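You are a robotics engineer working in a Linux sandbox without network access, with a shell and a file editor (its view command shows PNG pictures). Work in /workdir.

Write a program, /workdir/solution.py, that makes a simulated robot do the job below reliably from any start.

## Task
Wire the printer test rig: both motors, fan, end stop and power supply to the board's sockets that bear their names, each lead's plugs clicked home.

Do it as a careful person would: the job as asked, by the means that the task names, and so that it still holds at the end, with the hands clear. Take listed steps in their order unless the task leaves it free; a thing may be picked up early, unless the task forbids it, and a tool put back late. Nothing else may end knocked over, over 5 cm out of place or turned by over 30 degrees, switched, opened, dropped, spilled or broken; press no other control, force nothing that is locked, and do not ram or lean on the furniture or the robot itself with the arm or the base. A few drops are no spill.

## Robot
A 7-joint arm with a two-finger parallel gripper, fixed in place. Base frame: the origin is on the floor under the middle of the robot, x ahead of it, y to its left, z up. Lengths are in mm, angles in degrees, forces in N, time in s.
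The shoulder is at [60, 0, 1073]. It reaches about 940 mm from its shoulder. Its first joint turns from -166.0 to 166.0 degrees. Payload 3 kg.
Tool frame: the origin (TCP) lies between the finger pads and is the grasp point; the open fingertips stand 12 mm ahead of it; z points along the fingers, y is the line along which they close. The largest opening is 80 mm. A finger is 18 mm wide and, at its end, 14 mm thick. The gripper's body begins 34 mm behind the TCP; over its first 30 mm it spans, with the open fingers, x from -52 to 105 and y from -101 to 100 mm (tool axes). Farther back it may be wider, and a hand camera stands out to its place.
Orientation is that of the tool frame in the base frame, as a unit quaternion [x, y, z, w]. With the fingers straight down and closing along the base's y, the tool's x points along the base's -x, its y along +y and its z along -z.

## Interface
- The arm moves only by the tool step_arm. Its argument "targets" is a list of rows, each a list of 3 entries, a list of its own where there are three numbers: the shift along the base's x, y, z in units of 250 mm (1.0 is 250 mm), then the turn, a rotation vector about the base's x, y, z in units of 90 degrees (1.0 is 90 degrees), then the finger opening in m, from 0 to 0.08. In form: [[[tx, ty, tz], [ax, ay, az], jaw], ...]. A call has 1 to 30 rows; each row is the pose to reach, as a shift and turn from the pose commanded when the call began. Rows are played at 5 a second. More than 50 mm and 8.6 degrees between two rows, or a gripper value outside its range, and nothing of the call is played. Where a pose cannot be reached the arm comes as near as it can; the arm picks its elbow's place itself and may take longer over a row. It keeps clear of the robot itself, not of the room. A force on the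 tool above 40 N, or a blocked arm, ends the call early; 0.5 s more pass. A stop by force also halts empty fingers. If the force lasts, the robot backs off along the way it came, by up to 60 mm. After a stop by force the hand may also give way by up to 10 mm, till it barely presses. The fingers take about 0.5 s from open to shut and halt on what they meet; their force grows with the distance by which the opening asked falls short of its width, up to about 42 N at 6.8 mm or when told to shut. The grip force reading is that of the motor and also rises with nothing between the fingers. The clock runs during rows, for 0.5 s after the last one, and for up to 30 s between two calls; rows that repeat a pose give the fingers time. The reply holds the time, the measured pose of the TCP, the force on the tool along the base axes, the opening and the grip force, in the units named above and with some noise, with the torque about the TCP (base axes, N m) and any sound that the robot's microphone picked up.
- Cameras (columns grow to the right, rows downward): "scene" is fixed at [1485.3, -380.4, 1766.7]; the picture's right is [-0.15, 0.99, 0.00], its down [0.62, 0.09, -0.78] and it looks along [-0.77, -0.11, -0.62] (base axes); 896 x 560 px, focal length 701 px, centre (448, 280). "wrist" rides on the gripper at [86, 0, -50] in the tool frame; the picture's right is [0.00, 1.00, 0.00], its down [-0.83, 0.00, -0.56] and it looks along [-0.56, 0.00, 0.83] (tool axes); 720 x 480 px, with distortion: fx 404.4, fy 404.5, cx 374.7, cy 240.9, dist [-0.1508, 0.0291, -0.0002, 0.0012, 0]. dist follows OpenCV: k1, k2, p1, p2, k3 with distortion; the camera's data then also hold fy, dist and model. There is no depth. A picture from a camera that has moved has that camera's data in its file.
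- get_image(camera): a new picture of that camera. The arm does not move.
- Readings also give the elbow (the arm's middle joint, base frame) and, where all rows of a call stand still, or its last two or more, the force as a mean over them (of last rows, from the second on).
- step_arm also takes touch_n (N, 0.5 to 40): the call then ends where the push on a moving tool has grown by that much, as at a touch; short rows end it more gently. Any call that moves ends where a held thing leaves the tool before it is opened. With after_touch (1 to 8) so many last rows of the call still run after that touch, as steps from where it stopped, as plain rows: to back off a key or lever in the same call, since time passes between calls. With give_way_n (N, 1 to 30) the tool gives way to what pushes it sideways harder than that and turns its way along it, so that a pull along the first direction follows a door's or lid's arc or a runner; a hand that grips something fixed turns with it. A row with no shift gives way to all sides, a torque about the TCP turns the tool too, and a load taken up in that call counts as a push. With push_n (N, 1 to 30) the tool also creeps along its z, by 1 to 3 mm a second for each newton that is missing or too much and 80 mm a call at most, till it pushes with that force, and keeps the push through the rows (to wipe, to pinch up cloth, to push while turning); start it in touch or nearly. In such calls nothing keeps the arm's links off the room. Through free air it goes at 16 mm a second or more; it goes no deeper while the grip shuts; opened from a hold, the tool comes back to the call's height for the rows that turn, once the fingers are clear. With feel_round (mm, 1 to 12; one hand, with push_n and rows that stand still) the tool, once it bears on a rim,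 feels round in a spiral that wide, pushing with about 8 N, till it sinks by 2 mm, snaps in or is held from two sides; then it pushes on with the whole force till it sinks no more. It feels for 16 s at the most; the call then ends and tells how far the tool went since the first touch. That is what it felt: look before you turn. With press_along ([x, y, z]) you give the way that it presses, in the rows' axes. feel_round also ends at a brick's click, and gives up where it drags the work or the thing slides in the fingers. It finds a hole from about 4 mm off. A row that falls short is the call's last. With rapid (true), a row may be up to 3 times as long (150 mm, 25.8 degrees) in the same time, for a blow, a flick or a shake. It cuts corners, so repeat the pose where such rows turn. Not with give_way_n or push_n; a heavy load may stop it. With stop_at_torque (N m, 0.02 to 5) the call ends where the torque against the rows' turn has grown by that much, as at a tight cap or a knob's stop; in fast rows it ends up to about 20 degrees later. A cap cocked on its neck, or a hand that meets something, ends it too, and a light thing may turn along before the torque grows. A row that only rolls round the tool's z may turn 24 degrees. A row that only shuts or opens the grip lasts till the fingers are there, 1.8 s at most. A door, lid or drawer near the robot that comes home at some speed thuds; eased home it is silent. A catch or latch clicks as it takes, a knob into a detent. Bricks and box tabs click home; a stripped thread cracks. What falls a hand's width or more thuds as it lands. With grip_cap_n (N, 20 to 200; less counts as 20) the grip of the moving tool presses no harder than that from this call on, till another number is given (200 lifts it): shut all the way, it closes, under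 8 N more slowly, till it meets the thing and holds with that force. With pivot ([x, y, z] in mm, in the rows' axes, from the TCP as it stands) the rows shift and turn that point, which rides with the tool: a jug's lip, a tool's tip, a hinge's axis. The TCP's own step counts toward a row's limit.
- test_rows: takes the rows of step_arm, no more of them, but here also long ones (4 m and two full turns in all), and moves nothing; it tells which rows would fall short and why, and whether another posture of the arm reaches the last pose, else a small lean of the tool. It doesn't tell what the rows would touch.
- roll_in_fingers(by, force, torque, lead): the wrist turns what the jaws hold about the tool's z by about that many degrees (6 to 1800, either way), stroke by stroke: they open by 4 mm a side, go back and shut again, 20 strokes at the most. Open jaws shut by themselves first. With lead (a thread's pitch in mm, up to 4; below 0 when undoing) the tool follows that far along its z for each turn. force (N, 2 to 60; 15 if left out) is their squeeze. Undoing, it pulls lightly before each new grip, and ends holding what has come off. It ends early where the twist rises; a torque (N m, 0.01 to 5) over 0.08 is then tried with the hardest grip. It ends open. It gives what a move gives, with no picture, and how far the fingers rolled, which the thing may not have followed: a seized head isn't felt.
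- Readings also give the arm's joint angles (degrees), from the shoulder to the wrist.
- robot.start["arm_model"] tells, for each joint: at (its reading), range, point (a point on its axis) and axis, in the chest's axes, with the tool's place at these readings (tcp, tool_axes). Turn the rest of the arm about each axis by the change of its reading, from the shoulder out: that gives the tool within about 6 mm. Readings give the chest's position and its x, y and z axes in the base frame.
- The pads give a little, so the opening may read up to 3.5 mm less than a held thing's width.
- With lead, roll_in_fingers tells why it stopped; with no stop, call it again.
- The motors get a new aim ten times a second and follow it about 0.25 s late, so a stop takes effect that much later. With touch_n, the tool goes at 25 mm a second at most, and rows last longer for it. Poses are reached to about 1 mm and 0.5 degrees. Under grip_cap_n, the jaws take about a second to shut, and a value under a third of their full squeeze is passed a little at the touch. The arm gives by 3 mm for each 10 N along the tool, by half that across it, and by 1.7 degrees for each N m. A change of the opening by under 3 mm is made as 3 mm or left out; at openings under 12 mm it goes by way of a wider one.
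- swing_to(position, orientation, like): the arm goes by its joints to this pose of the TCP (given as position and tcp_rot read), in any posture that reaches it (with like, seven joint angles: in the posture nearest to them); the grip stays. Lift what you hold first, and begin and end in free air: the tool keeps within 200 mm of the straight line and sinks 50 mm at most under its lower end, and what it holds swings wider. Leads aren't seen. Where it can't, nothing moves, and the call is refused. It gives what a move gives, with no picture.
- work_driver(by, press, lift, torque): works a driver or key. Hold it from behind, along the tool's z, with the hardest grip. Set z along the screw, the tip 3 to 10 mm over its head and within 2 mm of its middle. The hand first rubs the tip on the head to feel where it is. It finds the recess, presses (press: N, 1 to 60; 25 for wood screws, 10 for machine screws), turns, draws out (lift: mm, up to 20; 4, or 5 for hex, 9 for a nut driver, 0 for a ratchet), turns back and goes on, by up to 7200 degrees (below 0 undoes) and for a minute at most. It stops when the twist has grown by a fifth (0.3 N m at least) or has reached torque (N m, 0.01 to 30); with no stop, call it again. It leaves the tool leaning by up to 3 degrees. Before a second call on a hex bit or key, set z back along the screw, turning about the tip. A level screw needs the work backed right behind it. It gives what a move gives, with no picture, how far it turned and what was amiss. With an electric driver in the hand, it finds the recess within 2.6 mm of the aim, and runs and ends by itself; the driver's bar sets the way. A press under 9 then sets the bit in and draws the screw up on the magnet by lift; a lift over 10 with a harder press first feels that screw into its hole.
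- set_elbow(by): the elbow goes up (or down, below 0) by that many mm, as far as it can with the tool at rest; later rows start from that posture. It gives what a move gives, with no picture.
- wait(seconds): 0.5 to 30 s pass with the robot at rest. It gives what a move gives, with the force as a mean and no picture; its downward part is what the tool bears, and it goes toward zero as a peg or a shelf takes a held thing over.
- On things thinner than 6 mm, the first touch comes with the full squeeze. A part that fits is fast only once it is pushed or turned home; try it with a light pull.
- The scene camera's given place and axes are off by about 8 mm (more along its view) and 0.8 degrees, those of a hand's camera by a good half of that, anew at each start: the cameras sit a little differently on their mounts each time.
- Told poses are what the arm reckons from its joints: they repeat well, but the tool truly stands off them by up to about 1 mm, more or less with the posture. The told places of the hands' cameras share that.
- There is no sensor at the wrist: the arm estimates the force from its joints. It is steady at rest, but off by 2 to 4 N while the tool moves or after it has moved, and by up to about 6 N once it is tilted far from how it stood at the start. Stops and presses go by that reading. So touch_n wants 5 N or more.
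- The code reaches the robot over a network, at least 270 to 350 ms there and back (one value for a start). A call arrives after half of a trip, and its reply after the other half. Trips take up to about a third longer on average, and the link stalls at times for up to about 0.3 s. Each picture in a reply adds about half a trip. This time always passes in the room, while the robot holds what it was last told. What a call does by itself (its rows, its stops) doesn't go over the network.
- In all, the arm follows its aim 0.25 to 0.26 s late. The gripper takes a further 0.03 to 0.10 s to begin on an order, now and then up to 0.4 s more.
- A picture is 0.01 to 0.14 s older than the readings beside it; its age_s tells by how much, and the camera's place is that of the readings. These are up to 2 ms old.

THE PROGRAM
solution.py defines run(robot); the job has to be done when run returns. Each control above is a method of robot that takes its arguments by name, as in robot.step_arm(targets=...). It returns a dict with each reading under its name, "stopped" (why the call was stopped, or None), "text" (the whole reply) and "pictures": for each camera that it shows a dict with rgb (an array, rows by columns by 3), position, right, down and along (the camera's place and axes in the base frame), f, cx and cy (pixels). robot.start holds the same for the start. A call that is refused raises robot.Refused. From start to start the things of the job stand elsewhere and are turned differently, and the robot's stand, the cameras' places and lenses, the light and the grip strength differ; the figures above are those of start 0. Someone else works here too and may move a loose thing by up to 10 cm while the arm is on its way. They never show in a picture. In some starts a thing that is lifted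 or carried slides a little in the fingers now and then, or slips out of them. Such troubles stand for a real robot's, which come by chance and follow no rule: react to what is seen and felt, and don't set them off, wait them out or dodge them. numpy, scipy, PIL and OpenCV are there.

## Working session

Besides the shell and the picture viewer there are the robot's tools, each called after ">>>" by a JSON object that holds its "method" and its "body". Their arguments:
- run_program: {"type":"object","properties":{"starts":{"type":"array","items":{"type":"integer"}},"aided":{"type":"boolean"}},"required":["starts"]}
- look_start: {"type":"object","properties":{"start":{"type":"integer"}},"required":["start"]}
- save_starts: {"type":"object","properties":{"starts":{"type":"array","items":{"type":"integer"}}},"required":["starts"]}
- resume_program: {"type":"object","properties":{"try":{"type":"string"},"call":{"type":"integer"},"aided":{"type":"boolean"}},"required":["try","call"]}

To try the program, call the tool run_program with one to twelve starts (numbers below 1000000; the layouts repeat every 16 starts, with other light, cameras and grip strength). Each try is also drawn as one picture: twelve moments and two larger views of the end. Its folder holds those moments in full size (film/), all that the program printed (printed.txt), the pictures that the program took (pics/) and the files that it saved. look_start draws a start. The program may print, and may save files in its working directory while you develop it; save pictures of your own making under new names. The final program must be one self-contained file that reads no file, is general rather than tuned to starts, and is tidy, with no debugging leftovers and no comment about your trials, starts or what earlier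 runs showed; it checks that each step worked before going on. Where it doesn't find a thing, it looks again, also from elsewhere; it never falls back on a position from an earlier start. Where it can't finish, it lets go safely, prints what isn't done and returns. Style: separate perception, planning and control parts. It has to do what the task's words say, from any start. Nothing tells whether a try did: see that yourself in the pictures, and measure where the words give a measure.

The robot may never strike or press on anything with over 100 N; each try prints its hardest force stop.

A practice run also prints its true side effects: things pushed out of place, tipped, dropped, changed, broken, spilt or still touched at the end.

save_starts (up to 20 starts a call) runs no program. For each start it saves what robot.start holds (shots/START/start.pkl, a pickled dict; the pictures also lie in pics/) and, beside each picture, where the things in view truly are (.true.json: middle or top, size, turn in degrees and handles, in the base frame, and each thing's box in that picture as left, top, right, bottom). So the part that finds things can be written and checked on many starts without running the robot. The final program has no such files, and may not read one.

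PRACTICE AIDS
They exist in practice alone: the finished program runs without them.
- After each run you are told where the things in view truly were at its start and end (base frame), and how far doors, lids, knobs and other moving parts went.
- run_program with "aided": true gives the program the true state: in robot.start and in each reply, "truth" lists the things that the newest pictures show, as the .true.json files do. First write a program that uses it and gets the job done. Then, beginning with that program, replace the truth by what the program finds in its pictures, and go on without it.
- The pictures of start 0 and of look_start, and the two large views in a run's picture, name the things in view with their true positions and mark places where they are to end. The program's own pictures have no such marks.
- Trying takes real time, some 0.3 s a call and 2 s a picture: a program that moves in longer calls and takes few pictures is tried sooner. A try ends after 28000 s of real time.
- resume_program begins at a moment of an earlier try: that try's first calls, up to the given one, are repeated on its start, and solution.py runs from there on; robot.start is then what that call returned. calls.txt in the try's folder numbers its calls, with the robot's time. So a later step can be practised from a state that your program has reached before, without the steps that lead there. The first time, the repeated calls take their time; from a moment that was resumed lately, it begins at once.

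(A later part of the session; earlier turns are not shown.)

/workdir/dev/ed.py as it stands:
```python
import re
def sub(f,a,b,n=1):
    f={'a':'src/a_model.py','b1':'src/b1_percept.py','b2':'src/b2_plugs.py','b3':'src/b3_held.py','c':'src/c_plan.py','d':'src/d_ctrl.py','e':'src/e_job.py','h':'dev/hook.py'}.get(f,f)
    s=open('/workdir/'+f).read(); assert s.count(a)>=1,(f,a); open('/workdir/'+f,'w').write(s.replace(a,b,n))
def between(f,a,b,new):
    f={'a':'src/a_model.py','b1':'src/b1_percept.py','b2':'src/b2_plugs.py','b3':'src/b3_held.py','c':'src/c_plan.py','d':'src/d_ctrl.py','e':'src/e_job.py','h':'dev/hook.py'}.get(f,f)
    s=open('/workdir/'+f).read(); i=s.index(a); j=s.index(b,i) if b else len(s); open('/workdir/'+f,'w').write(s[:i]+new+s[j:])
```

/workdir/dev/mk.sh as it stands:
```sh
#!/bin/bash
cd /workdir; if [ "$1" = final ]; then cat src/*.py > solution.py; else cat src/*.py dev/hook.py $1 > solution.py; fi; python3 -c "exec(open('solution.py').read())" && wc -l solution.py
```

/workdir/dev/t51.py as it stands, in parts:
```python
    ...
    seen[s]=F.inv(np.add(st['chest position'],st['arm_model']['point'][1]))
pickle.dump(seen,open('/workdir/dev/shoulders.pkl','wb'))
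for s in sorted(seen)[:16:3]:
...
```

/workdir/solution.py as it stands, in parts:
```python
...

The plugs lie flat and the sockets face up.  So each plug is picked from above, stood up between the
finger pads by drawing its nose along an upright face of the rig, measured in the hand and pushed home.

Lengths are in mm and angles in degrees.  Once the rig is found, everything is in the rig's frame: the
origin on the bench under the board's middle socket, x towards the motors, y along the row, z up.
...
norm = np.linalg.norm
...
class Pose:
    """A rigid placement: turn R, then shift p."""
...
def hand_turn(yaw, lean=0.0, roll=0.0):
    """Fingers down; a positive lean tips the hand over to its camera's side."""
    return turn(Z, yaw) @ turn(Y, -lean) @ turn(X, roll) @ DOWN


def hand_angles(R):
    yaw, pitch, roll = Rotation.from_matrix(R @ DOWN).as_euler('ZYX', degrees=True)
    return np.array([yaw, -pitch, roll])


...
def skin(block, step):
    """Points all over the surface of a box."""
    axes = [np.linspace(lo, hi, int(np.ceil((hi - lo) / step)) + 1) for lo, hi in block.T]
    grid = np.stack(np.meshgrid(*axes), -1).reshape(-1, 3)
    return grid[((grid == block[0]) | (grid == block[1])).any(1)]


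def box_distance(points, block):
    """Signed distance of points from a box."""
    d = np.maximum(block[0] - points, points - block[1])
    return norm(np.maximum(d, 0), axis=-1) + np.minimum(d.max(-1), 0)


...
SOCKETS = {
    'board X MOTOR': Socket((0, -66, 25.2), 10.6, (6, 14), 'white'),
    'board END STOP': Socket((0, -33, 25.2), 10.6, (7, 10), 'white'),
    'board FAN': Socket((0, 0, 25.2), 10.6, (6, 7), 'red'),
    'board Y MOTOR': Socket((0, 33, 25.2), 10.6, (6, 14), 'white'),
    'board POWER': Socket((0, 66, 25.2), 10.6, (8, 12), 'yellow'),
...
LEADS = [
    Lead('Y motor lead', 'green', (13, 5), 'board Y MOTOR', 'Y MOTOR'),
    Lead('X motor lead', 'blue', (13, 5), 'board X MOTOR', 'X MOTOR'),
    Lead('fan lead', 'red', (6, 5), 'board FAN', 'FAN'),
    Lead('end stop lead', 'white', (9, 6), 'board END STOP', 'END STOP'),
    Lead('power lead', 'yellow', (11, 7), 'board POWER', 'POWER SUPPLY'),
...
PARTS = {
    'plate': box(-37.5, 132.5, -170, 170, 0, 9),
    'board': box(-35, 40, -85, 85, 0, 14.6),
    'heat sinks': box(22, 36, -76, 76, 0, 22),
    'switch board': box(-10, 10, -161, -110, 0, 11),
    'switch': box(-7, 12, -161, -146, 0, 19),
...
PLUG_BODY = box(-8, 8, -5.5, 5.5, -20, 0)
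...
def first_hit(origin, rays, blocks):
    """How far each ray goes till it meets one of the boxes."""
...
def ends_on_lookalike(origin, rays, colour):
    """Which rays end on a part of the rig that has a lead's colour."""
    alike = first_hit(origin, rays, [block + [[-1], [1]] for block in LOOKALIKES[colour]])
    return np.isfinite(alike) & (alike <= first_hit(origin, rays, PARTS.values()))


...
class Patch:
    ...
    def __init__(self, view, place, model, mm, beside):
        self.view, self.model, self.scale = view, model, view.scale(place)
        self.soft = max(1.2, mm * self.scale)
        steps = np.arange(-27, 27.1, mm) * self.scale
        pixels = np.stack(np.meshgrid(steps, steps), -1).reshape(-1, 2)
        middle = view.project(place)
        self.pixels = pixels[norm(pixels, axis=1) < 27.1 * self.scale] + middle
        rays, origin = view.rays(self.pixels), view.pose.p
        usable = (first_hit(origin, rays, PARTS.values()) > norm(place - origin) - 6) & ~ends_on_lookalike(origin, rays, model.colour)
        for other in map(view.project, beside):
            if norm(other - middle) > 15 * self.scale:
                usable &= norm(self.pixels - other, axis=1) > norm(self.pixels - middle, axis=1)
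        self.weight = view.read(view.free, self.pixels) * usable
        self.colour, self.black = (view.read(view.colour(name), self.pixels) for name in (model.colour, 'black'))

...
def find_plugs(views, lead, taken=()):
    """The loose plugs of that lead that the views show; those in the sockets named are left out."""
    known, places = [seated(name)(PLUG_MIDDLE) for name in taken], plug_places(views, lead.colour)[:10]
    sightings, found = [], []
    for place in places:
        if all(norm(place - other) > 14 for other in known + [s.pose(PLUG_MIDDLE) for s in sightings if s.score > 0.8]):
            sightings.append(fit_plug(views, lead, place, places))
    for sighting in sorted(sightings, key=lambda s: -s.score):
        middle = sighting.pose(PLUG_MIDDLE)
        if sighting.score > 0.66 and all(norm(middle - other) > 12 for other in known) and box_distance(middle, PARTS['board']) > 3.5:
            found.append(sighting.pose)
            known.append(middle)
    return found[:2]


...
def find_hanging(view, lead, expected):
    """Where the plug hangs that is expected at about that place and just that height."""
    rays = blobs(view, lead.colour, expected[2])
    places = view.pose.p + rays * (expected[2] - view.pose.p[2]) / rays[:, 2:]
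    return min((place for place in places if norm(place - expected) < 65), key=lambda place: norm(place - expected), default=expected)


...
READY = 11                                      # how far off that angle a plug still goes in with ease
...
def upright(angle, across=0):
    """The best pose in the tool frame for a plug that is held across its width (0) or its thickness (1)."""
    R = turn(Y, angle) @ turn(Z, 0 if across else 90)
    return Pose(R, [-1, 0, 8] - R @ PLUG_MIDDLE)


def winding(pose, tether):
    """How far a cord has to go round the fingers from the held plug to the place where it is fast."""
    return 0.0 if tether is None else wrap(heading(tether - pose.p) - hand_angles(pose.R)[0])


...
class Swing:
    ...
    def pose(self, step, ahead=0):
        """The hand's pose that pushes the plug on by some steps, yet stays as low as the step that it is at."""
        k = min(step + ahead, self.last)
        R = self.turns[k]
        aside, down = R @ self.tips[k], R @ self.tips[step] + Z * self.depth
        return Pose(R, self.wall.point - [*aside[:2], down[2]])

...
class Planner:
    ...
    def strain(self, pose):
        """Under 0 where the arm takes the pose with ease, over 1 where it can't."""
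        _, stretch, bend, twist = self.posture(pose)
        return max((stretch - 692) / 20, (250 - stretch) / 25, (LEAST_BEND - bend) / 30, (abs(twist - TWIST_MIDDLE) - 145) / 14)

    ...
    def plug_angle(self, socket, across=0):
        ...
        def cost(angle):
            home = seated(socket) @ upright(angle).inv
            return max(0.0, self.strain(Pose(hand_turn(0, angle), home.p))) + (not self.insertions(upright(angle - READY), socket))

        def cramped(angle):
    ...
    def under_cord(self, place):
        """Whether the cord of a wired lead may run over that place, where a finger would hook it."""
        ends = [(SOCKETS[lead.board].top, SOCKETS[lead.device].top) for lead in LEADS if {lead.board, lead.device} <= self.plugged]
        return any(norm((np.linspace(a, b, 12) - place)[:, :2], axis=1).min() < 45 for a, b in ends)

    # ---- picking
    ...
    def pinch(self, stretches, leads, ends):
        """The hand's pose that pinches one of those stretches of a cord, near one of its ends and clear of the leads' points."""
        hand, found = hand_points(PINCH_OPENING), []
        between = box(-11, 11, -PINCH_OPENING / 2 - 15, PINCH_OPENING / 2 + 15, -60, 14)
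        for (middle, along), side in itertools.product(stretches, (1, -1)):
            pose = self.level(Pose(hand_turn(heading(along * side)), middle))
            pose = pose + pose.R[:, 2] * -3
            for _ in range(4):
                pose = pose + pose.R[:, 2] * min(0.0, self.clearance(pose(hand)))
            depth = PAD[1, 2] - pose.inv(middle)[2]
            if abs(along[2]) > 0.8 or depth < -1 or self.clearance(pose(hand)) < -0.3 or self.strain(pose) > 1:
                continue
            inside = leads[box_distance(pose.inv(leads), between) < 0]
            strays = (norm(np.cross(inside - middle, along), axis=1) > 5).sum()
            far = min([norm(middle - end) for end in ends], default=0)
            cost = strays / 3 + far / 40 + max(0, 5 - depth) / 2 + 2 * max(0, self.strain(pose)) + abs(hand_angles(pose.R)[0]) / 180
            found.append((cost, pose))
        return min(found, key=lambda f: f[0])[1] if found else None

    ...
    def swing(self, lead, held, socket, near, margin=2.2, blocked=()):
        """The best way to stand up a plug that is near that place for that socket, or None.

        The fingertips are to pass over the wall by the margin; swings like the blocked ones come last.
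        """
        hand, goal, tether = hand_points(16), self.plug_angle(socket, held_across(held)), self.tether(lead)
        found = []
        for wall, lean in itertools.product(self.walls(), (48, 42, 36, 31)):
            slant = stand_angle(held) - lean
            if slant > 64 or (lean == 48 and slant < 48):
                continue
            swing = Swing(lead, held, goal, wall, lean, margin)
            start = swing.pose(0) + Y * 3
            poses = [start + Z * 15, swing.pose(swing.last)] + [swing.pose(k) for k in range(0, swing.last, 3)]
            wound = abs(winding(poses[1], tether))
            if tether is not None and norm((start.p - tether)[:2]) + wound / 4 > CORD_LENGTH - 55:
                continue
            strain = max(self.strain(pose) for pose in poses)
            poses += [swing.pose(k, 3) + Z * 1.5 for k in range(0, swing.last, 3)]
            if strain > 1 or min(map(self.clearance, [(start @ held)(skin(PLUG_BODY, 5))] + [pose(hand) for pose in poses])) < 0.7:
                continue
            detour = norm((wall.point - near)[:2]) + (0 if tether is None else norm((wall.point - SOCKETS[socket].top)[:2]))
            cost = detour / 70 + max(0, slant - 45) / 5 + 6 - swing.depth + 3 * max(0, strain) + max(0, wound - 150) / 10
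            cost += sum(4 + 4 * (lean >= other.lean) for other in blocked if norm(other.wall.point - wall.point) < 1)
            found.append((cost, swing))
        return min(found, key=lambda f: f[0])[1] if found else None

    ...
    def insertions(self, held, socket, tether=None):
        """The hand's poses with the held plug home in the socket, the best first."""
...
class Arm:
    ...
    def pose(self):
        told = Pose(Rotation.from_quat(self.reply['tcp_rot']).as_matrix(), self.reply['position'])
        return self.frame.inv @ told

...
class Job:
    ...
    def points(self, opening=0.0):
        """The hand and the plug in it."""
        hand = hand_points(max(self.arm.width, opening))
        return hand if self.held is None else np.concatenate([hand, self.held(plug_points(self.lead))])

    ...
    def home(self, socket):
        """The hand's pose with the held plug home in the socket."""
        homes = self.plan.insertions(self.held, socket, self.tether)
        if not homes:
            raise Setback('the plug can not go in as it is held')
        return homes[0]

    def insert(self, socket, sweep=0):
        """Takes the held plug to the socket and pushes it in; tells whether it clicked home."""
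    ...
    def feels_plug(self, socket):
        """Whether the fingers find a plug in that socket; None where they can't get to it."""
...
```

```bash
cd /workdir; sed -n 1,330p src/e_job.py
```

```text
# ======================================================================================================
# The job
# ======================================================================================================

class Setback(Exception):
    """A step didn't work; the job may go on with another try."""


class OutOfReach(Setback):
    """A plug can't be had where it lies."""


SEARCH = [(40, 300, 0), (40, -330, 0), (40, 0, 20), (40, -480, 0), (40, 450, 0), (140, 260, 0), (140, -300, 0)]
ABOVE_CORDS = 210                               # the fingertips pass over the wired leads from this height on
HANGING = np.array([48, 0, -205.0])             # where a lead's other plug hangs from a level hand with no yaw
DRAG = 10                                       # how far the cord draws that plug back as it is set down
LANE = 260                                      # how far at least from the rig's middle a lead is put down
TRIES = 20
FIRM = 95                                       # mm2: with less of it between the pads, a plug is picked again
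GRIP, EASY_GRIP = 32, 20                        # N: holds a plug against its socket's catch; lets a stiff one swivel
# Where the nose feels for a socket's mouth, off the aim: the camera is least sure along its line of sight.
PROBES = [(0, 0), (2, 0), (-2, 0), (4, 0), (-4, 0), (1, 1.6), (1, -1.6), (-1.5, 1.6), (-1.5, -1.6), (6, 0), (-6, 0)]
# The push (N) and the plug's tilt, try by try: the catch only takes a plug that is straight to a few degrees.
PUSHES = [(16, 0), (16, 4), (16, -4), (17, 8), (17, -8), (20, 0), (20, 5), (20, -5), (20, 12), (20, -12)]


class Job:
    def __init__(self, robot):
        self.arm = Arm(robot)
        self.shoulder = np.add(robot.start['chest position'], robot.start['arm_model']['point'][1])
        self.plan = Planner(self.shoulder)
        self.tool_from_camera = camera_pose(robot.start['pictures']['wrist']).inv @ self.arm.pose
        self.mount, self.gains = Pose(), np.ones(3)
        self.lead = LEADS[0]                    # the lead that is being wired
        self.held = None                        # the pose of its plug in the tool frame
        self.places = {}                        # where a lead's loose plug was last seen or put
        self.lanes = {}                         # how far to the left a lead has its place on the bench
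        self.search = list(SEARCH)              # where else to look, the last place that had a lead first
        self.layings = Counter()                # how often a lead's second plug has been set down to wait
        self.searches = 0                       # how many searches have come to nothing
        self.missed = []                        # the grasps that have led to nothing
        self.blocked = []                       # the swings where something was in the way
        self.pops = 0                           # the plugs that were heard coming out and are accounted for

    @property
    def tether(self):
        return self.plan.tether(self.lead)

    def points(self, opening=0.0):
        """The hand and the plug in it."""
        hand = hand_points(max(self.arm.width, opening))
        return hand if self.held is None else np.concatenate([hand, self.held(plug_points(self.lead))])

    # ---- moving

    def go(self, *waypoints, mm=45.0, **options):
        poses, last = [], self.arm.aim
        for pose in waypoints:
            if norm(pose.p - last.p) + norm(pose.R - last.R) > 0.01:
                poses += self.plan.between(last, pose, mm)
            last = pose
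        return self.arm.follow(poses, **options)

    def move(self, *waypoints, **options):
        if not self.go(*waypoints, **options):
            raise Setback(self.arm.hitch)

    def travel(self, goal, least=0.0, via=(), **options):
        """Goes there over whatever stands between, or by the waypoints given; no lower than least on the way."""
        start, plan = self.arm.aim, self.plan
        points = self.points(options.get('jaw', 0))
        if not via and norm(goal.p - start.p) + norm(turn_vector(goal.R @ start.R.T)) < 50:
            self.move(*plan.way(start, goal, points, least), **options)
        else:
            way = [*via, goal] if via else plan.way(plan.level(start), plan.level(goal), points, least)
            self.move(*map(plan.level, [start, *way]), goal, **options)

    def carry(self, goal):
        """Takes the held plug there; a cord that is fast is drawn out first, lest its slack catch on the turning hand."""
        start, tether, via = self.arm.aim, self.tether, []
        if tether is not None and (norm((goal.p - start.p)[:2]) > 50 or abs(winding(goal, tether) - winding(start, tether)) > 30):
            yaw = hand_angles(goal.R)[0]
            self.move(self.plan.eased(start + Z * max(0, 125 - start.p[2])), mm=30)
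            via = [Pose(hand_turn(yaw), tether + turn(Z, yaw) @ [-50, 0, 145]), goal + Z * max(0, 125 - goal.p[2])]
        self.travel(goal, via=via, mm=30)

    def carry_hanging(self, goal, spot):
        """Lifts the whole lead by the held plug, sets its other plug down at the spot and goes on to the goal."""
        start, hanging = self.arm.aim, turn(Z, hand_angles(goal.R)[0]) @ HANGING
        low = Pose(goal.R, spot - hanging + Y * np.sign(spot[1]) * DRAG)
        crossing = self.plan.plugged and start.p[1] * low.p[1] < 0
        up, over = (Pose(pose.R, [*pose.p[:2], (ABOVE_CORDS - 30 if crossing else 100) - HANGING[2]]) for pose in (start, low))
        self.travel(self.plan.level(over), via=[up], mm=35, rest=5)
        # A bow fore or aft comes out of the cord as it goes slack; one to the side stays.
        sideways, expected = goal.R[:, 1], over.p + hanging
        low = low + sideways * (sideways @ (expected - find_hanging(self.view(), self.lead, expected)))
        way = goal.p - low.p
        arc = [low + way * [np.sin(a), np.sin(a), 1 - np.cos(a)] for a in np.linspace(0, np.pi / 2, 14, endpoint=False)]
        self.travel(goal, via=[Pose(low.R, [*low.p[:2], low.p[2] + 50]), *arc], mm=25)
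        self.places[self.lead] = spot

    def shed(self):
        """Wipes off on to the bench a lead that may have caught on the back of the hand."""
        arm, plan = self.arm, self.plan
        spot = np.array([10, np.copysign(320, arm.aim.p[1]), 40])
        tipped = plan.eased(Pose(hand_turn(90, -55), spot))
        self.travel(plan.level(Pose(tipped.R, spot + Z * 40)), ABOVE_CORDS + 60, jaw=30)
        self.go(tipped, tipped + Y * -70, mm=20, touch_n=15)
        self.go(plan.eased(arm.aim + Z * 120), mm=30)

    def unwind(self):
        """The shoulder winds up over many moves; this sets it straight again, high above the rig."""
        arm, plan = self.arm, self.plan
        high = plan.level(Pose(DOWN, [-40, np.clip(arm.aim.p[1], -200, 200), 330]))
        joints, bearing = arm.reply['joint angles'], plan.posture(arm.aim).azimuth + heading(arm.frame.R[:, 0])
        if abs(joints[0] - bearing) > 65 or abs(joints[2]) > 75:
            self.travel(high, ABOVE_CORDS)
            arm.change_posture(plan.plain_joints(high) + np.eye(7)[0] * heading(arm.frame.R[:, 0]))

    # ---- looking

    def view(self):
        arm = self.arm
        view = View(arm.picture(), arm.frame, self.mount, self.gains)
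        view.add_hand(arm.frame.inv @ view.told @ self.tool_from_camera, arm.width)
        return view

    def look(self, target, distance=260, yaw=0):
        """Three views of a place, side by side."""
        self.unwind()
        middle = self.plan.view(target, distance, yaw)
        side = middle.R[:, 1] * 75 * (np.sign(middle.R[:, 1] @ (self.arm.aim.p - middle.p)) or 1)
        poses = [self.plan.eased(pose) for pose in (middle + side, middle, middle + -side)]
        self.travel(poses[0], ABOVE_CORDS, jaw=80)
        views = [self.view()]
        for pose in poses[1:]:
            self.go(pose)
            views.append(self.view())
        return views

    def work_in(self, frame):
        self.arm.work_in(frame)
        self.plan.shoulder = frame.inv(self.shoulder)

    def find_rig(self):
        arm = self.arm
        lookouts = [Pose(hand_turn(yaw), turn(Z, yaw) @ [reach, 0, BENCH_HEIGHT + 370])
                    for reach in (520, 420) for yaw in (0, -35, 35, -70, 70)]
        for lookout in [None] + lookouts:
            if lookout:
                self.go(lookout)
            guess = spot_rig(View(arm.picture() if lookout else arm.robot.start['pictures']['wrist']))
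            if guess is None:
                continue
            self.work_in(rig_pose(*guess))
            pictures = []
            for yaw, lean, y in ((-55, 0, -20), (0, -22, 0), (55, 0, 20), (0, 15, 50), (0, 15, -50)):
                self.go(self.plan.view((35, y, 30), 270, yaw, lean), jaw=80, rest=1)
                pictures.append(arm.picture())
            survey = survey_rig(pictures, guess)
            if survey:
                frame, self.mount, self.gains = survey
                self.work_in(frame)
                return
            self.work_in(Pose())
        raise Setback('the rig was not found')

    def find_loose(self):
        """The views that show loose plugs of the lead, and those plugs."""
        tether = self.tether
        known = [self.places[self.lead]] if self.lead in self.places else []
        around = self.search if tether is None else [tether * [1, 1, 0] + [30, y, 0] for y in (0, 130, -130)]
        for place in known + around:
            if tether is not None and norm((place - tether)[:2]) > CORD_LENGTH:
                continue
            views = self.look(place, yaw=(0, 50, -50)[self.searches % 3])
            plugs = find_plugs(views, self.lead, self.plan.plugged)
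            if plugs:
                self.search.sort(key=lambda other: other is not place)
                self.places[self.lead] = plugs[0](PLUG_MIDDLE)
                self.lanes.setdefault(self.lead, np.mean([plug.p[1] for plug in plugs]))
                self.searches = 0
                return views, plugs
        self.searches += 1
        raise OutOfReach('no loose plug was found')

    def measure(self, doubt, *others):
        """Looks how the plug sits between the pads: as expected, as one of the others or, failing that, anyhow."""
        arm = self.arm
        if not arm.grips:
            raise Setback('the plug is not in the hand')
        view = self.view()
        seen = find_held(view, self.lead, self.held, arm.width, doubt)
        rivals = [find_held(view, self.lead, other, arm.width, doubt) for other in others]
        if stand_angle(self.held) < 45 and max(sighting.score for sighting in [seen] + rivals) < 0.48:
            guesses = [slipped(self.held, 0, 0, 0, angle - stand_angle(self.held)) for angle in (10, 50, 90)]
            rivals += [find_held(view, self.lead, guess, arm.width, (4, 16)) for guess in guesses]
        self.held = max([seen] + [rival for rival in rivals if rival.score > seen.score + 0.12], key=lambda s: s.score).pose
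        return view

    # ---- taking and leaving a plug

    def pick(self, socket):
        """Picks a loose plug of the lead for that socket."""
        plan, lead = self.plan, self.lead
        views, plugs = self.find_loose()
        options = []
        for plug in plugs:
            grasp = plan.grasp(plug, leads_near(views, plug), socket, self.missed)
            free, under = free_strand(views, lead, plug) if self.tether is None else (0, None)
            risk = HOPELESS if plan.under_cord(plug(PLUG_MIDDLE)) and self.layings[lead] < 4 else 0
            # Held by the plug that lay nearer to the rig, a lead hangs without a sideways bow.
            if grasp and (self.tether is None or grasp.cost + risk < HOPELESS):
                options.append((grasp.cost + risk + abs(plug.p[1]) / 8 - free / 4, grasp, plug, under))
        if not options:
            raise OutOfReach('no plug can be gripped where it lies')
        _, grasp, plug, under = min(options, key=lambda option: option[0])
        self.travel(grasp.pose + grasp.approach * -APPROACH, self.arm.aim.p[2], jaw=50)
        seen = refine_plug(views + [self.view()], lead, plug, [other(PLUG_MIDDLE) for other in plugs])
        if seen.score < 0.5:
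            raise Setback('the plug has moved')
        grasp = plan.grasp_with(seen.pose, grasp.pose.R, grasp.width, grasp.opening) or grasp
        self.move(grasp.pose + grasp.approach * -20, mm=15, jaw=grasp.opening)
        self.missed.append(grasp.pose)
        self.take(grasp.pose, grasp.width, grasp.held)
        self.move(self.arm.aim + Z * 30, mm=15)
        self.measure((2, 4))
        if pad_patch(self.held)[1] < min(FIRM, pad_patch(grasp.held)[1] - 30):
            self.go(grasp.pose, mm=5, touch_n=8)
            self.release(8)
            raise Setback('the plug has slid in the fingers')
        if under is not None:
            # Lifted right there, the cord is steep and the other lead slides off it.
            self.move(*(plan.level(Pose(self.arm.aim.R, under + Z * z)) for z in (100, 290)), mm=15)

    def pinch_cord(self):
        """Takes a loose lead by its cord, where neither plug can be gripped; gives the length that will hang down."""
        arm, lead = self.arm, self.lead
        place = self.places.get(lead, self.search[0])
        views = self.look(place) + self.look(place, yaw=65)
        block = box(-130, 130, -130, 130, 1.5, 160) + np.multiply(place, [1, 1, 0])
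        points = {other: lead_points(views, other, block) for other in LEADS}
        ends = [plug(PLUG_RELIEF.mean(0)) for plug in find_plugs(views[:3], lead, self.plan.plugged)]
        pose = self.plan.pinch(cord_stretches(points[lead]), np.concatenate(list(points.values())), ends)
        if not pose:
            raise Setback('the cord can not be pinched where it lies')
        self.travel(pose + pose.R[:, 2] * -40, ABOVE_CORDS, jaw=PINCH_OPENING)
        self.reach(pose)
        self.shut()
        if not arm.pinches:
            raise Setback('the fingers missed the cord')
        return -HANGING[2] - min([norm(pose.p - end) for end in ends] + [100])

    def lay_out(self, length):
        """Lifts a lead by its pinched cord, of which that length hangs down, and lays it along the free bench."""
        plan, start = self.plan, self.arm.aim
        spot = np.array([0, self.free_lane(), 0])
        up, over = (plan.level(Pose(R, [*p[:2], ABOVE_CORDS + length])) for R, p in ((start.R, start.p), (DOWN, spot)))
        self.move(plan.eased(start + Z * 60), mm=5, touch_n=14)
        self.move(up, over, mm=30, rest=5)
        arc = [spot + [0.6 * length * np.sin(a), a * 15, 20 + length * np.cos(a)] for a in np.linspace(0, np.pi / 2, 14)]
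        self.move(*(plan.level(Pose(DOWN, p)) for p in arc), mm=20)
        self.places[self.lead] = spot + X * 40
        self.release(30, rise=25)
        self.shake_off()

    def free_lane(self):
        """How far to the left the lead can be put down: in its own place, but well clear of the rig."""
        lane = self.lanes.get(self.lead, LANE)
        return np.copysign(np.clip(abs(lane), LANE, 420), lane)

    def reach(self, pose):
        """Feels its way to the pose; tells whether it got there, or nearly."""
        near = pose + pose.R[:, 2] * -3
        poses = self.plan.between(self.arm.aim, near, 5) + self.plan.between(near, pose, 1.1)
        return self.arm.follow(poses, touch_n=8) or norm(self.arm.pose.p - pose.p) < 4.5

    def shut(self):
        """Shuts the fingers; if they run up on something, a little higher."""
        if not self.arm.follow([], jaw=0, rest=1, grip_cap_n=GRIP):
            self.arm.follow([self.arm.aim + Z], rest=2)

    def take(self, pose, width, held):
        """Shuts the fingers on a plug of that width, which is to be so held with the hand at that pose."""
        arm = self.arm
        if not self.reach(pose):
            raise Setback('something is in the way of the fingers')
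        self.shut()
        if not arm.grips or abs(arm.width - width + 0.5) > 1.5:
            raise Setback('the fingers did not close squarely on the plug')
        self.held = arm.pose.inv @ pose @ held

    def release(self, spare=4.5, then=None, rise=90):
        """Lets go and draws the hand out along its fingers; then it rises, with that opening."""
        arm = self.arm
        arm.follow([Pose(arm.aim.R, arm.pose.p)])
        arm.follow([], jaw=max(arm.width, 11) + spare, rest=1)
        self.held = None
        if arm.aim.p[2] < ABOVE_CORDS:
            self.go(arm.aim + arm.aim.R[:, 2] * -25, mm=12)
            self.go(self.plan.eased(arm.aim + Z * rise), mm=30, jaw=then)

    def grip_seated(self, socket, *angles):
        """Takes hold of the plug in that socket, at one of those stand angles if there is room for it."""
        plan = self.plan
        plan.plugged.discard(socket)
        holds = [(home, upright(angle)) for angle in (*angles, plan.plug_angle(socket))
                 for home in plan.insertions(upright(angle), socket)]
        plan.plugged.add(socket)
        if not holds:
            raise Setback('the plug can not be reached in its socket')
        home, held = holds[0]
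        self.travel(home + home.R[:, 2] * -35, ABOVE_CORDS, jaw=20)
        for aside in (1.2, -1.2, None):
            if self.reach(home) or aside is None:
                break
            home = holds[0][0] + Y * aside
            self.move(home + home.R[:, 2] * -30, mm=10)
        self.take(home, 16, held)

    def unplug(self, socket, angle):
        self.grip_seated(socket, angle)
        pops = self.arm.sounds['pop']
        self.plan.plugged.discard(socket)
        self.move(self.arm.aim + Z * 25, mm=5)
        self.pops += min(1, self.arm.sounds['pop'] - pops)
        self.measure((1.5, 6))
```

```bash
cd /workdir; sed -n 330,604p src/e_job.py; cat dev/hook.py
```

```text
    def put_down(self):
        """Lays the held plug down on a free, level place."""
        arm, plan, lead, cord = self.arm, self.plan, self.lead, self.tether
        if cord is None:
            spot = np.array([20, self.free_lane(), 0])
            cord = min((spot + [x, 40 * np.sign(spot[1]), 0] for x in (120, 90, 60)),
                       key=lambda place: max(0.0, plan.strain(plan.level(Pose(DOWN, place - HANGING + Z * 100)))))
        else:
            spot = np.array(PARKING[lead.board if lead.board in plan.plugged else lead.device][0], float)
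        pose = plan.lay_down(self.points(24), self.held, spot, cord)
        if self.tether is None and norm((spot - arm.aim.p)[:2]) > 90:
            self.carry_hanging(pose + Z * 30, cord)
        self.carry(pose + Z * 30)
        self.go(pose, mm=5, touch_n=8)
        self.places[lead] = spot
        if self.tether is None:
            self.release(16, rise=25)
            self.shake_off()
        else:
            self.release(16)

    def shake_off(self):
        """Rocks the open hand, so that a cord slides off the ledge behind a pad; then it rises."""
        start = self.arm.aim
        yaw, low = hand_angles(start.R)[0], [*start.p[:2], max(start.p[2], 80)]
        poses = [self.plan.eased(Pose(hand_turn(yaw, 0, roll), low)) for roll in (0, 25, -25, 0)]
        poses = [pose for pose in poses if self.plan.clearance(pose(hand_points(80))) > 5]
        self.go(*poses, self.plan.level(start + Z * 70), jaw=80)

    def let_go(self):
        """Frees the hand after a setback."""
        arm = self.arm
        if self.held is not None and (arm.grips or arm.pinches):
            if arm.pinches:
                self.held = self.held + self.held.R[:, 2] * 18
            try:
                self.move(arm.aim + Z * 15, mm=8)
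                self.put_down()
                return
            except Setback as setback:
                print(f'{self.lead.name}: while putting it down, {setback}')
        if (arm.grips or arm.pinches) and arm.aim.p[2] > 110:
            self.go(self.plan.level(Pose(arm.aim.R, [*arm.aim.p[:2], 20])), mm=10, touch_n=8)
        self.release(8, 45)

    # ---- standing a plug up and plugging it in

    def stand_up(self, socket, margin):
        """Turns the plug between the pads till it points nearly along the fingers."""
        arm, plan = self.arm, self.plan
        # A motor's lead is taken on to the rig, lest its cord sweep over the leads that lie beside that.
        on_rig = 'MOTOR' in socket and self.tether is None
        near = np.array(SOCKETS[self.lead.device].top) if on_rig else arm.aim.p
        flatter = slipped(self.held, 0, 0, 0, np.clip(90 - stand_angle(self.held), -12, 0))
        swings = (plan.swing(self.lead, held, socket, near, margin, self.blocked) for held in (self.held, flatter))
        swing = next(filter(None, swings), None)
        if not swing:
            raise Setback('the plug can not be stood up as it is held')
        start = swing.pose(0) + Y * 3
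        if self.tether is None and (norm((start.p - arm.aim.p)[:2]) > 220 or arm.aim.p[2] > ABOVE_CORDS):
            self.carry_hanging(start + Z * 20, np.array(ON_SUPPLY if on_rig else (80, np.sign(start.p[1]) * 250, 0)))
        self.carry(start + Z * 20)
        if not self.go(start, mm=5, touch_n=8) and norm(arm.pose.p - start.p) > 2:
            self.blocked.append(swing)
            self.move(start + Z * 25, mm=10)
            self.measure((2.5, 10))
            return
        self.blocked.clear()
        step, give, grip = 0, 3.0, GRIP
        for _ in range(swing.last // 2 + 5):
            grip = EASY_GRIP if give > 8.5 else grip
            self.move(swing.pose(step, 3) + Y * -give, mm=4, rest=1, grip_cap_n=grip)
            step, give = max(step, swing.step_at(arm.pose)), max(0.0, arm.pose.p[1] - arm.aim.p[1])
            if step == swing.last or give > 15:
                break
        clear = Pose(arm.aim.R, arm.pose.p) + Y * 5
        self.move(clear, clear + Z * 20, mm=10, grip_cap_n=GRIP)
        before, self.held = self.held, swing.plugs[step]
        self.measure((1.5, 6), before)

    def home(self, socket):
        """The hand's pose with the held plug home in the socket."""
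        homes = self.plan.insertions(self.held, socket, self.tether)
        if not homes:
            raise Setback('the plug can not go in as it is held')
        return homes[0]

    def insert(self, socket, sweep=0):
        """Takes the held plug to the socket and pushes it in; tells whether it clicked home."""
        arm = self.arm
        self.carry(self.home(socket) + Z * 20)
        mouth = find_mouth(self.measure((1, 4)), socket, Pose(), 3)
        if not self.plan.insertions(self.held, socket):
            return False
        home = self.home(socket)
        sideways = home.R[:, 1]
        if mouth is not None:
            home = home + sideways * (sideways @ (mouth - SOCKETS[socket].top))
        if sweep:
            self.sweep(home, X * sweep)
        home = self.feel_mouth(home)
        if home and self.push(home):
            self.plan.plugged.add(socket)
            self.missed.clear()
            self.release()
            return True
        self.move(Pose(arm.aim.R, arm.pose.p) + Z * 20, mm=5)
        self.measure((2.5, 10))
        return False

    def sweep(self, home, way):
        """Draws the nose that way close over the socket, which pushes off a cord that lies there."""
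        poses = [home + way * along + Z * up for along, up in ((-22, 30), (-22, 9.5), (22, 9.5), (0, 9.5))]
        if min(self.plan.clearance(pose(self.points())) for pose in poses) > 0.5 and max(map(self.plan.strain, poses)) < 1:
            self.move(*poses, mm=6)

    def feel_mouth(self, home):
        """Sets the nose down lightly here and there; gives the home pose over the place where it sinks in."""
        arm = self.arm
        shifts = np.array(PROBES) @ [np.cross(home.R[:, 1], Z), home.R[:, 1]]
        heights = []
        for shift in shifts:
            self.set_down(home + shift)
            heights.append(arm.pose.p[2])
            if heights[-1] < home.p[2] + 3.6:
                return None
            sunk = np.array(heights) < min(max(heights) - 0.6, min(heights) + 0.6)
            if len(heights) > 2 and sunk.any():
                return home + shifts[:len(sunk)][sunk].mean(0)
        return None

    def set_down(self, home):
        """Brings the nose down on the socket, too lightly for the plug to slip."""
        clear = home + Z * 9.5
        self.move(Pose(home.R, [*self.arm.aim.p[:2], clear.p[2]]), clear, home + Z * 3, mm=3.3, rest=2)

    def push(self, home):
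        """Pushes the held plug against the catch and rocks it about its tip; tells whether it clicked home."""
        arm = self.arm
        snaps = arm.sounds['snap']
        self.set_down(home)
        tip = (arm.aim @ self.held)(Z * NOSE_LENGTH)
        sink, room = 0.0, min(1.5, self.plan.clearance(home(HAND_BODY)))
        for force, tilt in PUSHES[:1] + PUSHES:
            R = turn(home.R[:, 1], tilt)
            rocked = Pose(R, tip - R @ tip)
            if tilt and self.plan.clearance((rocked @ home)(HAND_BODY)) < room:
                continue
            sink += np.clip((force - arm.force[2]) / 3.8, -1, 3)
            self.go(rocked @ (home + Z * 3) + Z * -sink, mm=1.5, rest=2)
            if arm.sounds['snap'] > snaps:
                self.go(arm.aim + Z * -np.clip((12 - arm.force[2]) / 3.8, 0, 2), mm=1.5, rest=1)
                return True
            if arm.hitch or (arm.pose @ self.held)(Z * NOSE_LENGTH)[2] < tip[2] - 3.5:
                break
        return False

    # ---- the whole job

    def open_ends(self, lead):
        return [name for name in (lead.board, lead.device) if name not in self.plan.plugged]

    def connect(self, anew):
        """Brings one more plug of the lead home; anew, it first takes up the whole lead, even out of its socket."""
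        lead, plan = self.lead, self.plan
        taken = {lead.board, lead.device} & plan.plugged
        if taken and not anew:
            socket, parking = self.open_ends(lead)[0], None
        else:
            layings = plan.layings(lead)
            socket, parking = layings[self.layings[lead] % len(layings)]
        if anew and taken:
            self.unplug(taken.pop(), plan.plug_angle(socket))
        else:
            if anew:
                self.lay_out(self.pinch_cord())
            self.pick(socket)
        if not plan.takes(socket, held_across(self.held)):
            raise Setback('the plug can not go in as it is held')
        for sweep in (0, 1, -1):
            for margin in (2.2, 3.0, 4.0):
                if not plan.stands(self.held, socket):
                    self.stand_up(socket, margin)
            if parking is not None:
                self.carry_hanging(self.home(socket) + Z * 20, parking)
                self.layings[lead] += 1
                parking = None
            if self.insert(socket, sweep):
                return
        raise Setback('the plug did not click home')

    def wire(self, lead):
        """Goes on till both plugs are home; where one fails and fails, the lead is laid anew."""
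        self.lead, failures = lead, 0
        for _ in range(TRIES):
            if not self.open_ends(lead):
                return
            anew = failures >= 3
            try:
                self.connect(anew)
                failures, doubt = 0, False
            except Setback as setback:
                print(f'{lead.name}: {setback}')
                failures = 0 if anew else failures + (3 if isinstance(setback, OutOfReach) else 1)
                doubt = anew and self.tether is not None
                self.let_go()
            if doubt or self.arm.sounds['pop'] > self.pops:
                self.check()

    def set_aside(self, lead):
        """Takes a lead that is still loose over to the left of the rig."""
        self.lead, self.lanes[lead] = lead, LANE
        for _ in range(3):
            if len(self.open_ends(lead)) < 2 or self.places.get(lead, -Y)[1] > 0:
                return
            try:
                self.pick(lead.board)
                self.put_down()
            except Setback as setback:
                print(f'{lead.name}: {setback}')
                self.let_go()

    def feels_plug(self, socket):
        """Whether the fingers find a plug in that socket; None where they can't get to it."""
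        try:
            self.grip_seated(socket)
            found = True
        except Setback:
            found = False if self.arm.width < 9 else None
        self.release()
        return found

    def check(self):
        """Looks which plugs are still in their sockets, and feels for those that are in doubt."""
        popped = self.arm.sounds['pop'] > self.pops
        if popped:
            self.shed()
        self.pops = self.arm.sounds['pop']
        views = self.look((35, 0, 30), 290)
        for lead in LEADS:
            for socket in sorted({lead.board, lead.device} & self.plan.plugged):
                state = socket_state(views, lead, socket)
                if (state == 'empty' and not self.feels_plug(socket)) or (state == 'hidden' and popped and self.feels_plug(socket) is False):
                    print(f'{lead.name}: it has come out of {socket}')
                    self.plan.plugged.discard(socket)

    def wire_all(self):
        self.find_rig()
        for _ in range(4):
            try:
                for lead in LEADS:
                    if lead.device == 'END STOP':
                        # The power lead lies where this one needs room.
                        self.set_aside(LEADS[-1])
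                    self.wire(lead)
                self.check()
            except Exception as trouble:        # whatever it is, the hand lets go and a new round begins
                print(f'The round was cut short: {trouble}')
                self.let_go()
                continue
            if len(self.plan.plugged) == len(SOCKETS):
                break
        self.go(self.plan.level(Pose(self.arm.aim.R, [*self.arm.aim.p[:2], ABOVE_CORDS + 60])))


def run(robot):
    job = Job(robot)
    try:
        job.wire_all()
    except Setback as trouble:
        print(f'Stopped: {trouble}')
        job.let_go()
    undone = [f'{lead.name} at {socket}' for lead in LEADS for socket in job.open_ends(lead)]
    print('Not done: ' + ', '.join(undone) if undone else 'All ten plugs have clicked home.')


# ---------------- development hook
import pickle,time,traceback
np.set_printoptions(precision=1,suppress=True,linewidth=220)
DBG={}; LOG=[]; G={}; CL=None
def _truth(col=''):
    out=[]; F=G['job'].arm.frame
    for t in G.get('truth') or []:
        if t['name'].endswith('plug') and t['name'].startswith(col):
            y=np.radians(t['yaw']); ti=np.radians(t['tilt']); a=np.array([np.sin(y)*np.sin(ti),-np.cos(y)*np.sin(ti),-np.cos(ti)])
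            out.append((F.inv(np.array(t['centre'])+[0,0,.3])-F.R.T@a*.5,F.R.T@a,t))
    return out
def _now(): return f"[{G['n']}|{G['job'].arm.reply['time_s']:.0f}]"
class _R:
    def __init__(s,r): s.r=r; s.start=r.start
    def __getattr__(s,k):
        f=getattr(s.r,k)
        if k=='Refused': return f
        def g(**kw):
            try: r=f(**kw)
            except s.r.Refused as e: print('   REFUSED',k,str(e)[:200]); raise
            G['n']+=1
            if k=='get_image':
                G['truth']=r.get('truth'); j=G.get('job'); p=dict(r['pictures'][kw['camera']])
                p['rgb']=cv2.imencode('.png',p['rgb'])[1]
                LOG.append(dict(pic=p,cam=kw['camera'],n=G['n'],step=G.get('step'),truth=G['truth'],tool=(j.arm.pose.R,j.arm.pose.p),width=j.arm.width,frame=(j.arm.frame.R,j.arm.frame.p),mount=(j.mount.R,j.mount.p),gains=j.gains,plugged=set(j.plan.plugged)))
            elif k in('step_arm','swing_to','set_elbow'):
                a=G['job'].arm; P=a.frame.inv(r['position']); st=r['stopped'] or ('SHORT' if 'out of reach' in r['text'] else None); h=r.get('heard')
                print(G['n'],G.get('step'),round(r['time_s'],1),len(kw['targets']) if k=='step_arm' else (k,np.round(kw.get('like',0))),kw.get('touch_n',''),P,hand_angles(a.frame.R.T@Rotation.from_quat(r['tcp_rot']).as_matrix()),'F',a.frame.R.T@np.array(r.get('mean force',r['ft_force'])),r['width'],r['grip_force'],np.round(r['joint angles']),'|',re.sub(r'(?m)^(time_s|position|tcp_rot|ft_force|moment|width|grip_force|joint angles|elbow|chest \w+|mean force|joints allow[^:]*):.*$','',r['text']).replace('\n',' ').strip()[:300],file=CL,flush=True)
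                if st or (h and 'snap' not in str(h)) or G.get('push') and 'mean force' in r:
                    print(f"     [{G['n']}]",P,'F',a.frame.R.T@np.array(r.get('mean force',r['ft_force'])),'w',r['width'],r['grip_force'],(st or '')[:70],h or '')
            return r
        return g
def _wrap(cls,name,after=None):
    f=getattr(cls,name) if cls else globals()[name]
    def g(*a,**k):
        old=G.get('step')
        if cls is Job and name!='measure':
            G['step']=name+' '+a[0].lead.colour+' '+' '.join(x for x in a[1:] if isinstance(x,str)); print(_now(),G['step'])
        try: r=f(*a,**k)
        finally: G['step']=old
        if after: after(r,*a,**k)
        return r
    if cls: setattr(cls,name,g)
    else: globals()[name]=g
def _P(p): return (p.R,p.p)
def _plugs(r,views,lead,*a):
    r=[Sighting(p,G['sc'].get(id(p),0)) for p in r]
    LOG[-1].setdefault('plugs',[]).extend((lead.colour,_P(s.pose),s.score) for s in r)
    for s in r:
        m=s.pose(PLUG_MIDDLE); t=min(_truth(lead.colour),key=lambda t:norm(t[0]-m),default=None)
        print(f"   #{len(LOG)-1} plug",m,'dir',round(heading(s.pose.R[:,2])),'dip',round(-np.degrees(np.arcsin(s.pose.R[2,2]))),'roll',round(np.degrees(np.arctan2(abs(s.pose.R[2,0]),abs(s.pose.R[2,1])))),f'sc {s.score:.2f}',*(('err',m-t[0],round(np.degrees(np.arccos(min(1,t[1]@s.pose.R[:,2]))))) if t else ()))
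    if not r: print(f"   #{len(LOG)-1} none; truth",[t[0] for t in _truth(lead.colour)])
def _beta(tool,t,held):
    out=[]
    for a in (t[1],t[1]*[-1,-1,1]):
        a=tool.R.T@a; a=a*np.sign(a@[.7,0,.7]); out.append(round(np.degrees(np.arctan2(a[0],a[2]))))
    return out
def _held(r,view,lead,exp,width,doubt): G['fits'].append((exp,r))
def _grasp(g,pl,plug,others,*a):
    print('   grasp',*((hand_angles(g.pose.R),g.pose.p,'open',round(g.opening),'w',g.width,'cost',round(g.cost,1),'others',len(others)) if g else (None,)))
def _walls(r,*a):
    if (G.get('step') or '').startswith('stand'): print('   wall',r and (r.wall.point.round().tolist(),round(hand_angles(r.turns[0])[1]),float(round(r.depth,1)),r.last)); G['sw']=[]
_sa=Swing.step_at
def _sa2(s,p):
    k=_sa(s,p); a=G['job'].arm; G.setdefault('sw',[]).append(f"{k}/{p.p[1]-a.aim.p[1]:.0f}/{a.force[1]:.0f}/{a.reply['grip_force']:.0f}"); return k
Swing.step_at=_sa2
_me=Job.measure
def _me2(j,*a):
    if G.get('sw'): print('   swing',*G.pop('sw'))
    G['fits']=[]; v=_me(j,*a); m=j.held(PLUG_MIDDLE); LOG[-1]['tool']=_P(v.tool); ex,sc,d=G['fits'][0][0],[f[1].score for f in G['fits'] if f[1].pose is j.held][0],a[0]
    LOG[-1]['held']=(j.lead.colour,_P(ex),_P(j.held),d,sc); t=min(_truth(j.lead.colour),key=lambda t:norm(t[0]-v.tool.p),default=None)
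    print(f"   #{len(LOG)-1} held",m[::2],round(stand_angle(j.held)),'sc',*[f'{f[1].score:.2f}'+(f'@{stand_angle(f[1].pose):.0f}' if len(G['fits'])>1 else '') for f in G['fits']],f'w {j.arm.width:.0f} exp',ex(PLUG_MIDDLE)[::2],round(stand_angle(ex)),*(('true',v.tool.inv(t[0])[::2],_beta(v.tool,t,j.held)) if t else ()))
    return v
Job.measure=_me2
_tr=Job.travel
def _tr2(j,*a,**k):
    _tr(j,*a,**k)
    if k.get('rest')==5 and HANG:
        v=j.view(); print(f"   #{len(LOG)-1} hanging",[t[0]-j.arm.pose.p for t in _truth(j.lead.colour) if norm(t[0]-j.arm.pose.p)>30],hand_angles(j.arm.pose.R))
_wrap(None,'free_strand',lambda r,*a: r[1] is None or print('   crossing',round(r[0]),r[1])); _wrap(Planner,'pinch',lambda r,p,s,l,e: print('   pinch',len(s),len(l),r and (r.p,hand_angles(r.R))))
G['sc']={}; _wrap(None,'fit_plug',lambda r,*a:G['sc'].__setitem__(id(r.pose),r.score))
_wrap(None,'find_hanging',lambda r,v,l,e: print(f'   #{len(LOG)-1} hanging',r-e))
_cp=Arm.change_posture
def _cp2(a,j): o=np.round(a.reply['joint angles']); _cp(a,j); print('   posture',o,'->',np.round(a.reply['joint angles']))
Arm.change_posture=_cp2
_init=Job.__init__
def _i(s,r): G['job']=s; _init(s,r)
Job.__init__=_i
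for _n in ('pick','stand_up','insert','put_down','unplug','check','shed','pinch_cord','lay_out'):
    if hasattr(Job,_n): _wrap(Job,_n)
_wrap(Job,'find_rig',lambda r,j:print('   rig',j.arm.frame.p,round(heading(j.arm.frame.R[:,0]),2),'mount',j.mount.p,np.round(turn_vector(j.mount.R),2).tolist(),np.round(j.gains,2).tolist()))
_wrap(None,'socket_state',lambda r,v,l,s: r=='filled' or print('   state',s,r)); _wrap(None,'find_plugs',_plugs); _wrap(None,'find_held',_held); _wrap(Planner,'grasp',_grasp); _wrap(Planner,'swing',_walls)
def _take(r,j,*a): print('   took w',j.arm.width,'f',j.arm.reply['grip_force'],'off',j.arm.pose.p-a[0].p)
_wrap(None,'find_mouth',lambda r,v,n,*a: print('   mouth',None if r is None else r-SOCKETS[n].top) if (G.get('step') or '').startswith('insert') else None)
_fm=Job.feel_mouth; _sd=Job.set_down; _pu=Job.push
def _sd2(j,h): _sd(j,h); G.setdefault('zs',[]).append(round(float(j.arm.pose.p[2]-h.p[2]),1))
def _fm2(j,h):
    G['zs']=[]; r=_fm(j,h); print('   probes',G['zs'],'->',None if r is None else r.p[:2]-h.p[:2],'hand',hand_angles(h.R)); return r
def _pu2(j,h):
    G['push']=0; G['zs']=[]; out=[]; n=j.arm.note
    def n2(r): x=n(r); out.append(f"{(j.arm.pose@j.held)(Z*7)[2]-(h@j.held)(Z*7)[2]:.1f}/{j.arm.force[2]:.0f}"); return x
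    j.arm.note=n2
    try: r=_pu(j,h)
    finally: del j.arm.note
    print('   push',*out,r,'grip',j.arm.reply['grip_force']); return r
Job.feel_mouth=_fm2; Job.set_down=_sd2; Job.push=_pu2
_t=Job.take
def _t2(j,*a):
    try: _t(j,*a)
    finally: _take(0,j,*a)
Job.take=_t2
_lg=Job.let_go
class Enough(Exception): pass
def _lg2(j):
    G['setbacks']=G.get('setbacks',0)+1
    if G['setbacks']>MAXSET: raise Enough()
    _lg(j)
Job.let_go=_lg2; MAXSET=25
_run=run
def run(robot):
    global CL
    G['n']=0; t=time.process_time(); CL=open('calls.log','w')
    try: _run(_R(robot))
    except Exception: traceback.print_exc(limit=-2)
    finally:
        _R(robot).get_image(camera='scene')
        pickle.dump(LOG,open('log.pkl','wb')); print('cpu',round(time.process_time()-t),'\n'+' '*DOTS+'.')
DOTS=4000
def resumed(robot,run,idx,colour):
    robot.start.setdefault('pictures',{})['wrist']=robot.r.get_image(camera='wrist')['pictures']['wrist']
    if 'arm_model' not in robot.start: robot.start['arm_model']=pickle.load(open('/workdir/shots/1/start.pkl','rb'))['arm_model']
    job=Job(robot); e=pickle.load(open(f'/workdir/runs/{run}/log.pkl','rb'))[idx]
    job.work_in(Pose(*e['frame'])); job.mount=Pose(*e['mount']); job.gains=e['gains']; job.plan.plugged=set(e['plugged'])
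    job.lead=next(l for l in LEADS if l.colour==colour)
    if 'held' in e: job.held=Pose(*e['held'][2]); job.arm.jaw=0
    return job
```

```bash
cd /workdir/dev && cat > /tmp/w.py <<'EOF'
import sys; sys.path.insert(0,'/workdir/dev')
from ed import *
sub('b2',"""        usable = (first_hit(origin, rays, PARTS.values()) > norm(place - origin) - 6) & ~ends_on_lookalike(origin, rays, model.colour)
""","""        usable = first_hit(origin, rays, PARTS.values()) > norm(place - origin) - 6
        usable &= ~ends_on_lookalike(origin, rays, model.colour)
""")
sub('b2',"""        if sighting.score > 0.66 and all(norm(middle - other) > 12 for other in known) and box_distance(middle, PARTS['board']) > 3.5:
""","""        new = all(norm(middle - other) > 12 for other in known)
        if new and sighting.score > 0.66 and box_distance(middle, PARTS['board']) > 3.5:
""")
sub('b2',"""    return min((place for place in places if norm(place - expected) < 65), key=lambda place: norm(place - expected), default=expected)
""","""    near = [place for place in places if norm(place - expected) < 65]
    return min(near, key=lambda place: norm(place - expected), default=expected)
""")
sub('c',"""            return max(0.0, self.strain(Pose(hand_turn(0, angle), home.p))) + (not self.insertions(upright(angle - READY), socket))
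""","""            strain = max(0.0, self.strain(Pose(hand_turn(0, angle), home.p)))
            return strain + (not self.insertions(upright(angle - READY), socket))
""")
sub('c',"""        ends = [(SOCKETS[lead.board].top, SOCKETS[lead.device].top) for lead in LEADS if {lead.board, lead.device} <= self.plugged]
        return any(norm((np.linspace(a, b, 12) - place)[:, :2], axis=1).min() < 45 for a, b in ends)
""","""        runs = [np.linspace(SOCKETS[lead.board].top, SOCKETS[lead.device].top, 12)
                for lead in LEADS if {lead.board, lead.device} <= self.plugged]
        return any(norm((points - place)[:, :2], axis=1).min() < 45 for points in runs)
""")
sub('c','''"""The hand's pose that pinches one of those stretches of a cord, near one of its ends and clear of the leads' points."""''',
 '''"""The hand's pose that pinches one of those stretches of a cord, near an end and clear of the leads' points."""''')
sub('c',"""            cost = strays / 3 + far / 40 + max(0, 5 - depth) / 2 + 2 * max(0, self.strain(pose)) + abs(hand_angles(pose.R)[0]) / 180
""","""            awkward = 2 * max(0, self.strain(pose)) + abs(hand_angles(pose.R)[0]) / 180
            cost = strays / 3 + far / 40 + max(0, 5 - depth) / 2 + awkward
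""")
sub('c',"""            if strain > 1 or min(map(self.clearance, [(start @ held)(skin(PLUG_BODY, 5))] + [pose(hand) for pose in poses])) < 0.7:
""","""            swept = [(start @ held)(skin(PLUG_BODY, 5))] + [pose(hand) for pose in poses]
            if strain > 1 or min(map(self.clearance, swept)) < 0.7:
""")
sub('e',"""        if tether is not None and (norm((goal.p - start.p)[:2]) > 50 or abs(winding(goal, tether) - winding(start, tether)) > 30):
""","""        far = norm((goal.p - start.p)[:2]) > 50 or abs(winding(goal, tether) - winding(start, tether)) > 30
        if tether is not None and far:
""")
sub('e',"""                if (state == 'empty' and not self.feels_plug(socket)) or (state == 'hidden' and popped and self.feels_plug(socket) is False):
                    print(f'{lead.name}: it has come out of {socket}')
                    self.plan.plugged.discard(socket)
""","""                if state == 'filled' or (state == 'hidden' and not popped):
                    continue
                felt = self.feels_plug(socket)
                if felt is False or (felt is None and state == 'empty'):
                    print(f'{lead.name}: it has come out of {socket}')
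                    self.plan.plugged.discard(socket)
""")
sub('a','''The plugs lie flat and the sockets face up.  So each plug is picked from above, stood up between the
finger pads by drawing its nose along an upright face of the rig, measured in the hand and pushed home.
''','''The plugs lie flat and the sockets face up.  So each plug is picked from above, stood up between the
finger pads by drawing its nose along an upright face of the rig, measured in the hand and pushed home
till it is heard to click.  At the end the hand camera checks that all the sockets are still filled.
''')
EOF
python3 /tmp/w.py; cd /workdir; awk 'length>128{print FILENAME": "FNR": "length}' src/*.py; awk 'length>120{n++}END{print n}' src/*.py; dev/mk.sh final; python3 -m pyflakes solution.py 2>&1 | head
```

```text
24
1916 solution.py
python3.13: No module named pyflakes
```

```bash
cd /workdir; dev/mk.sh; cp -r src dev/src_052
```

```text
2054 solution.py
```

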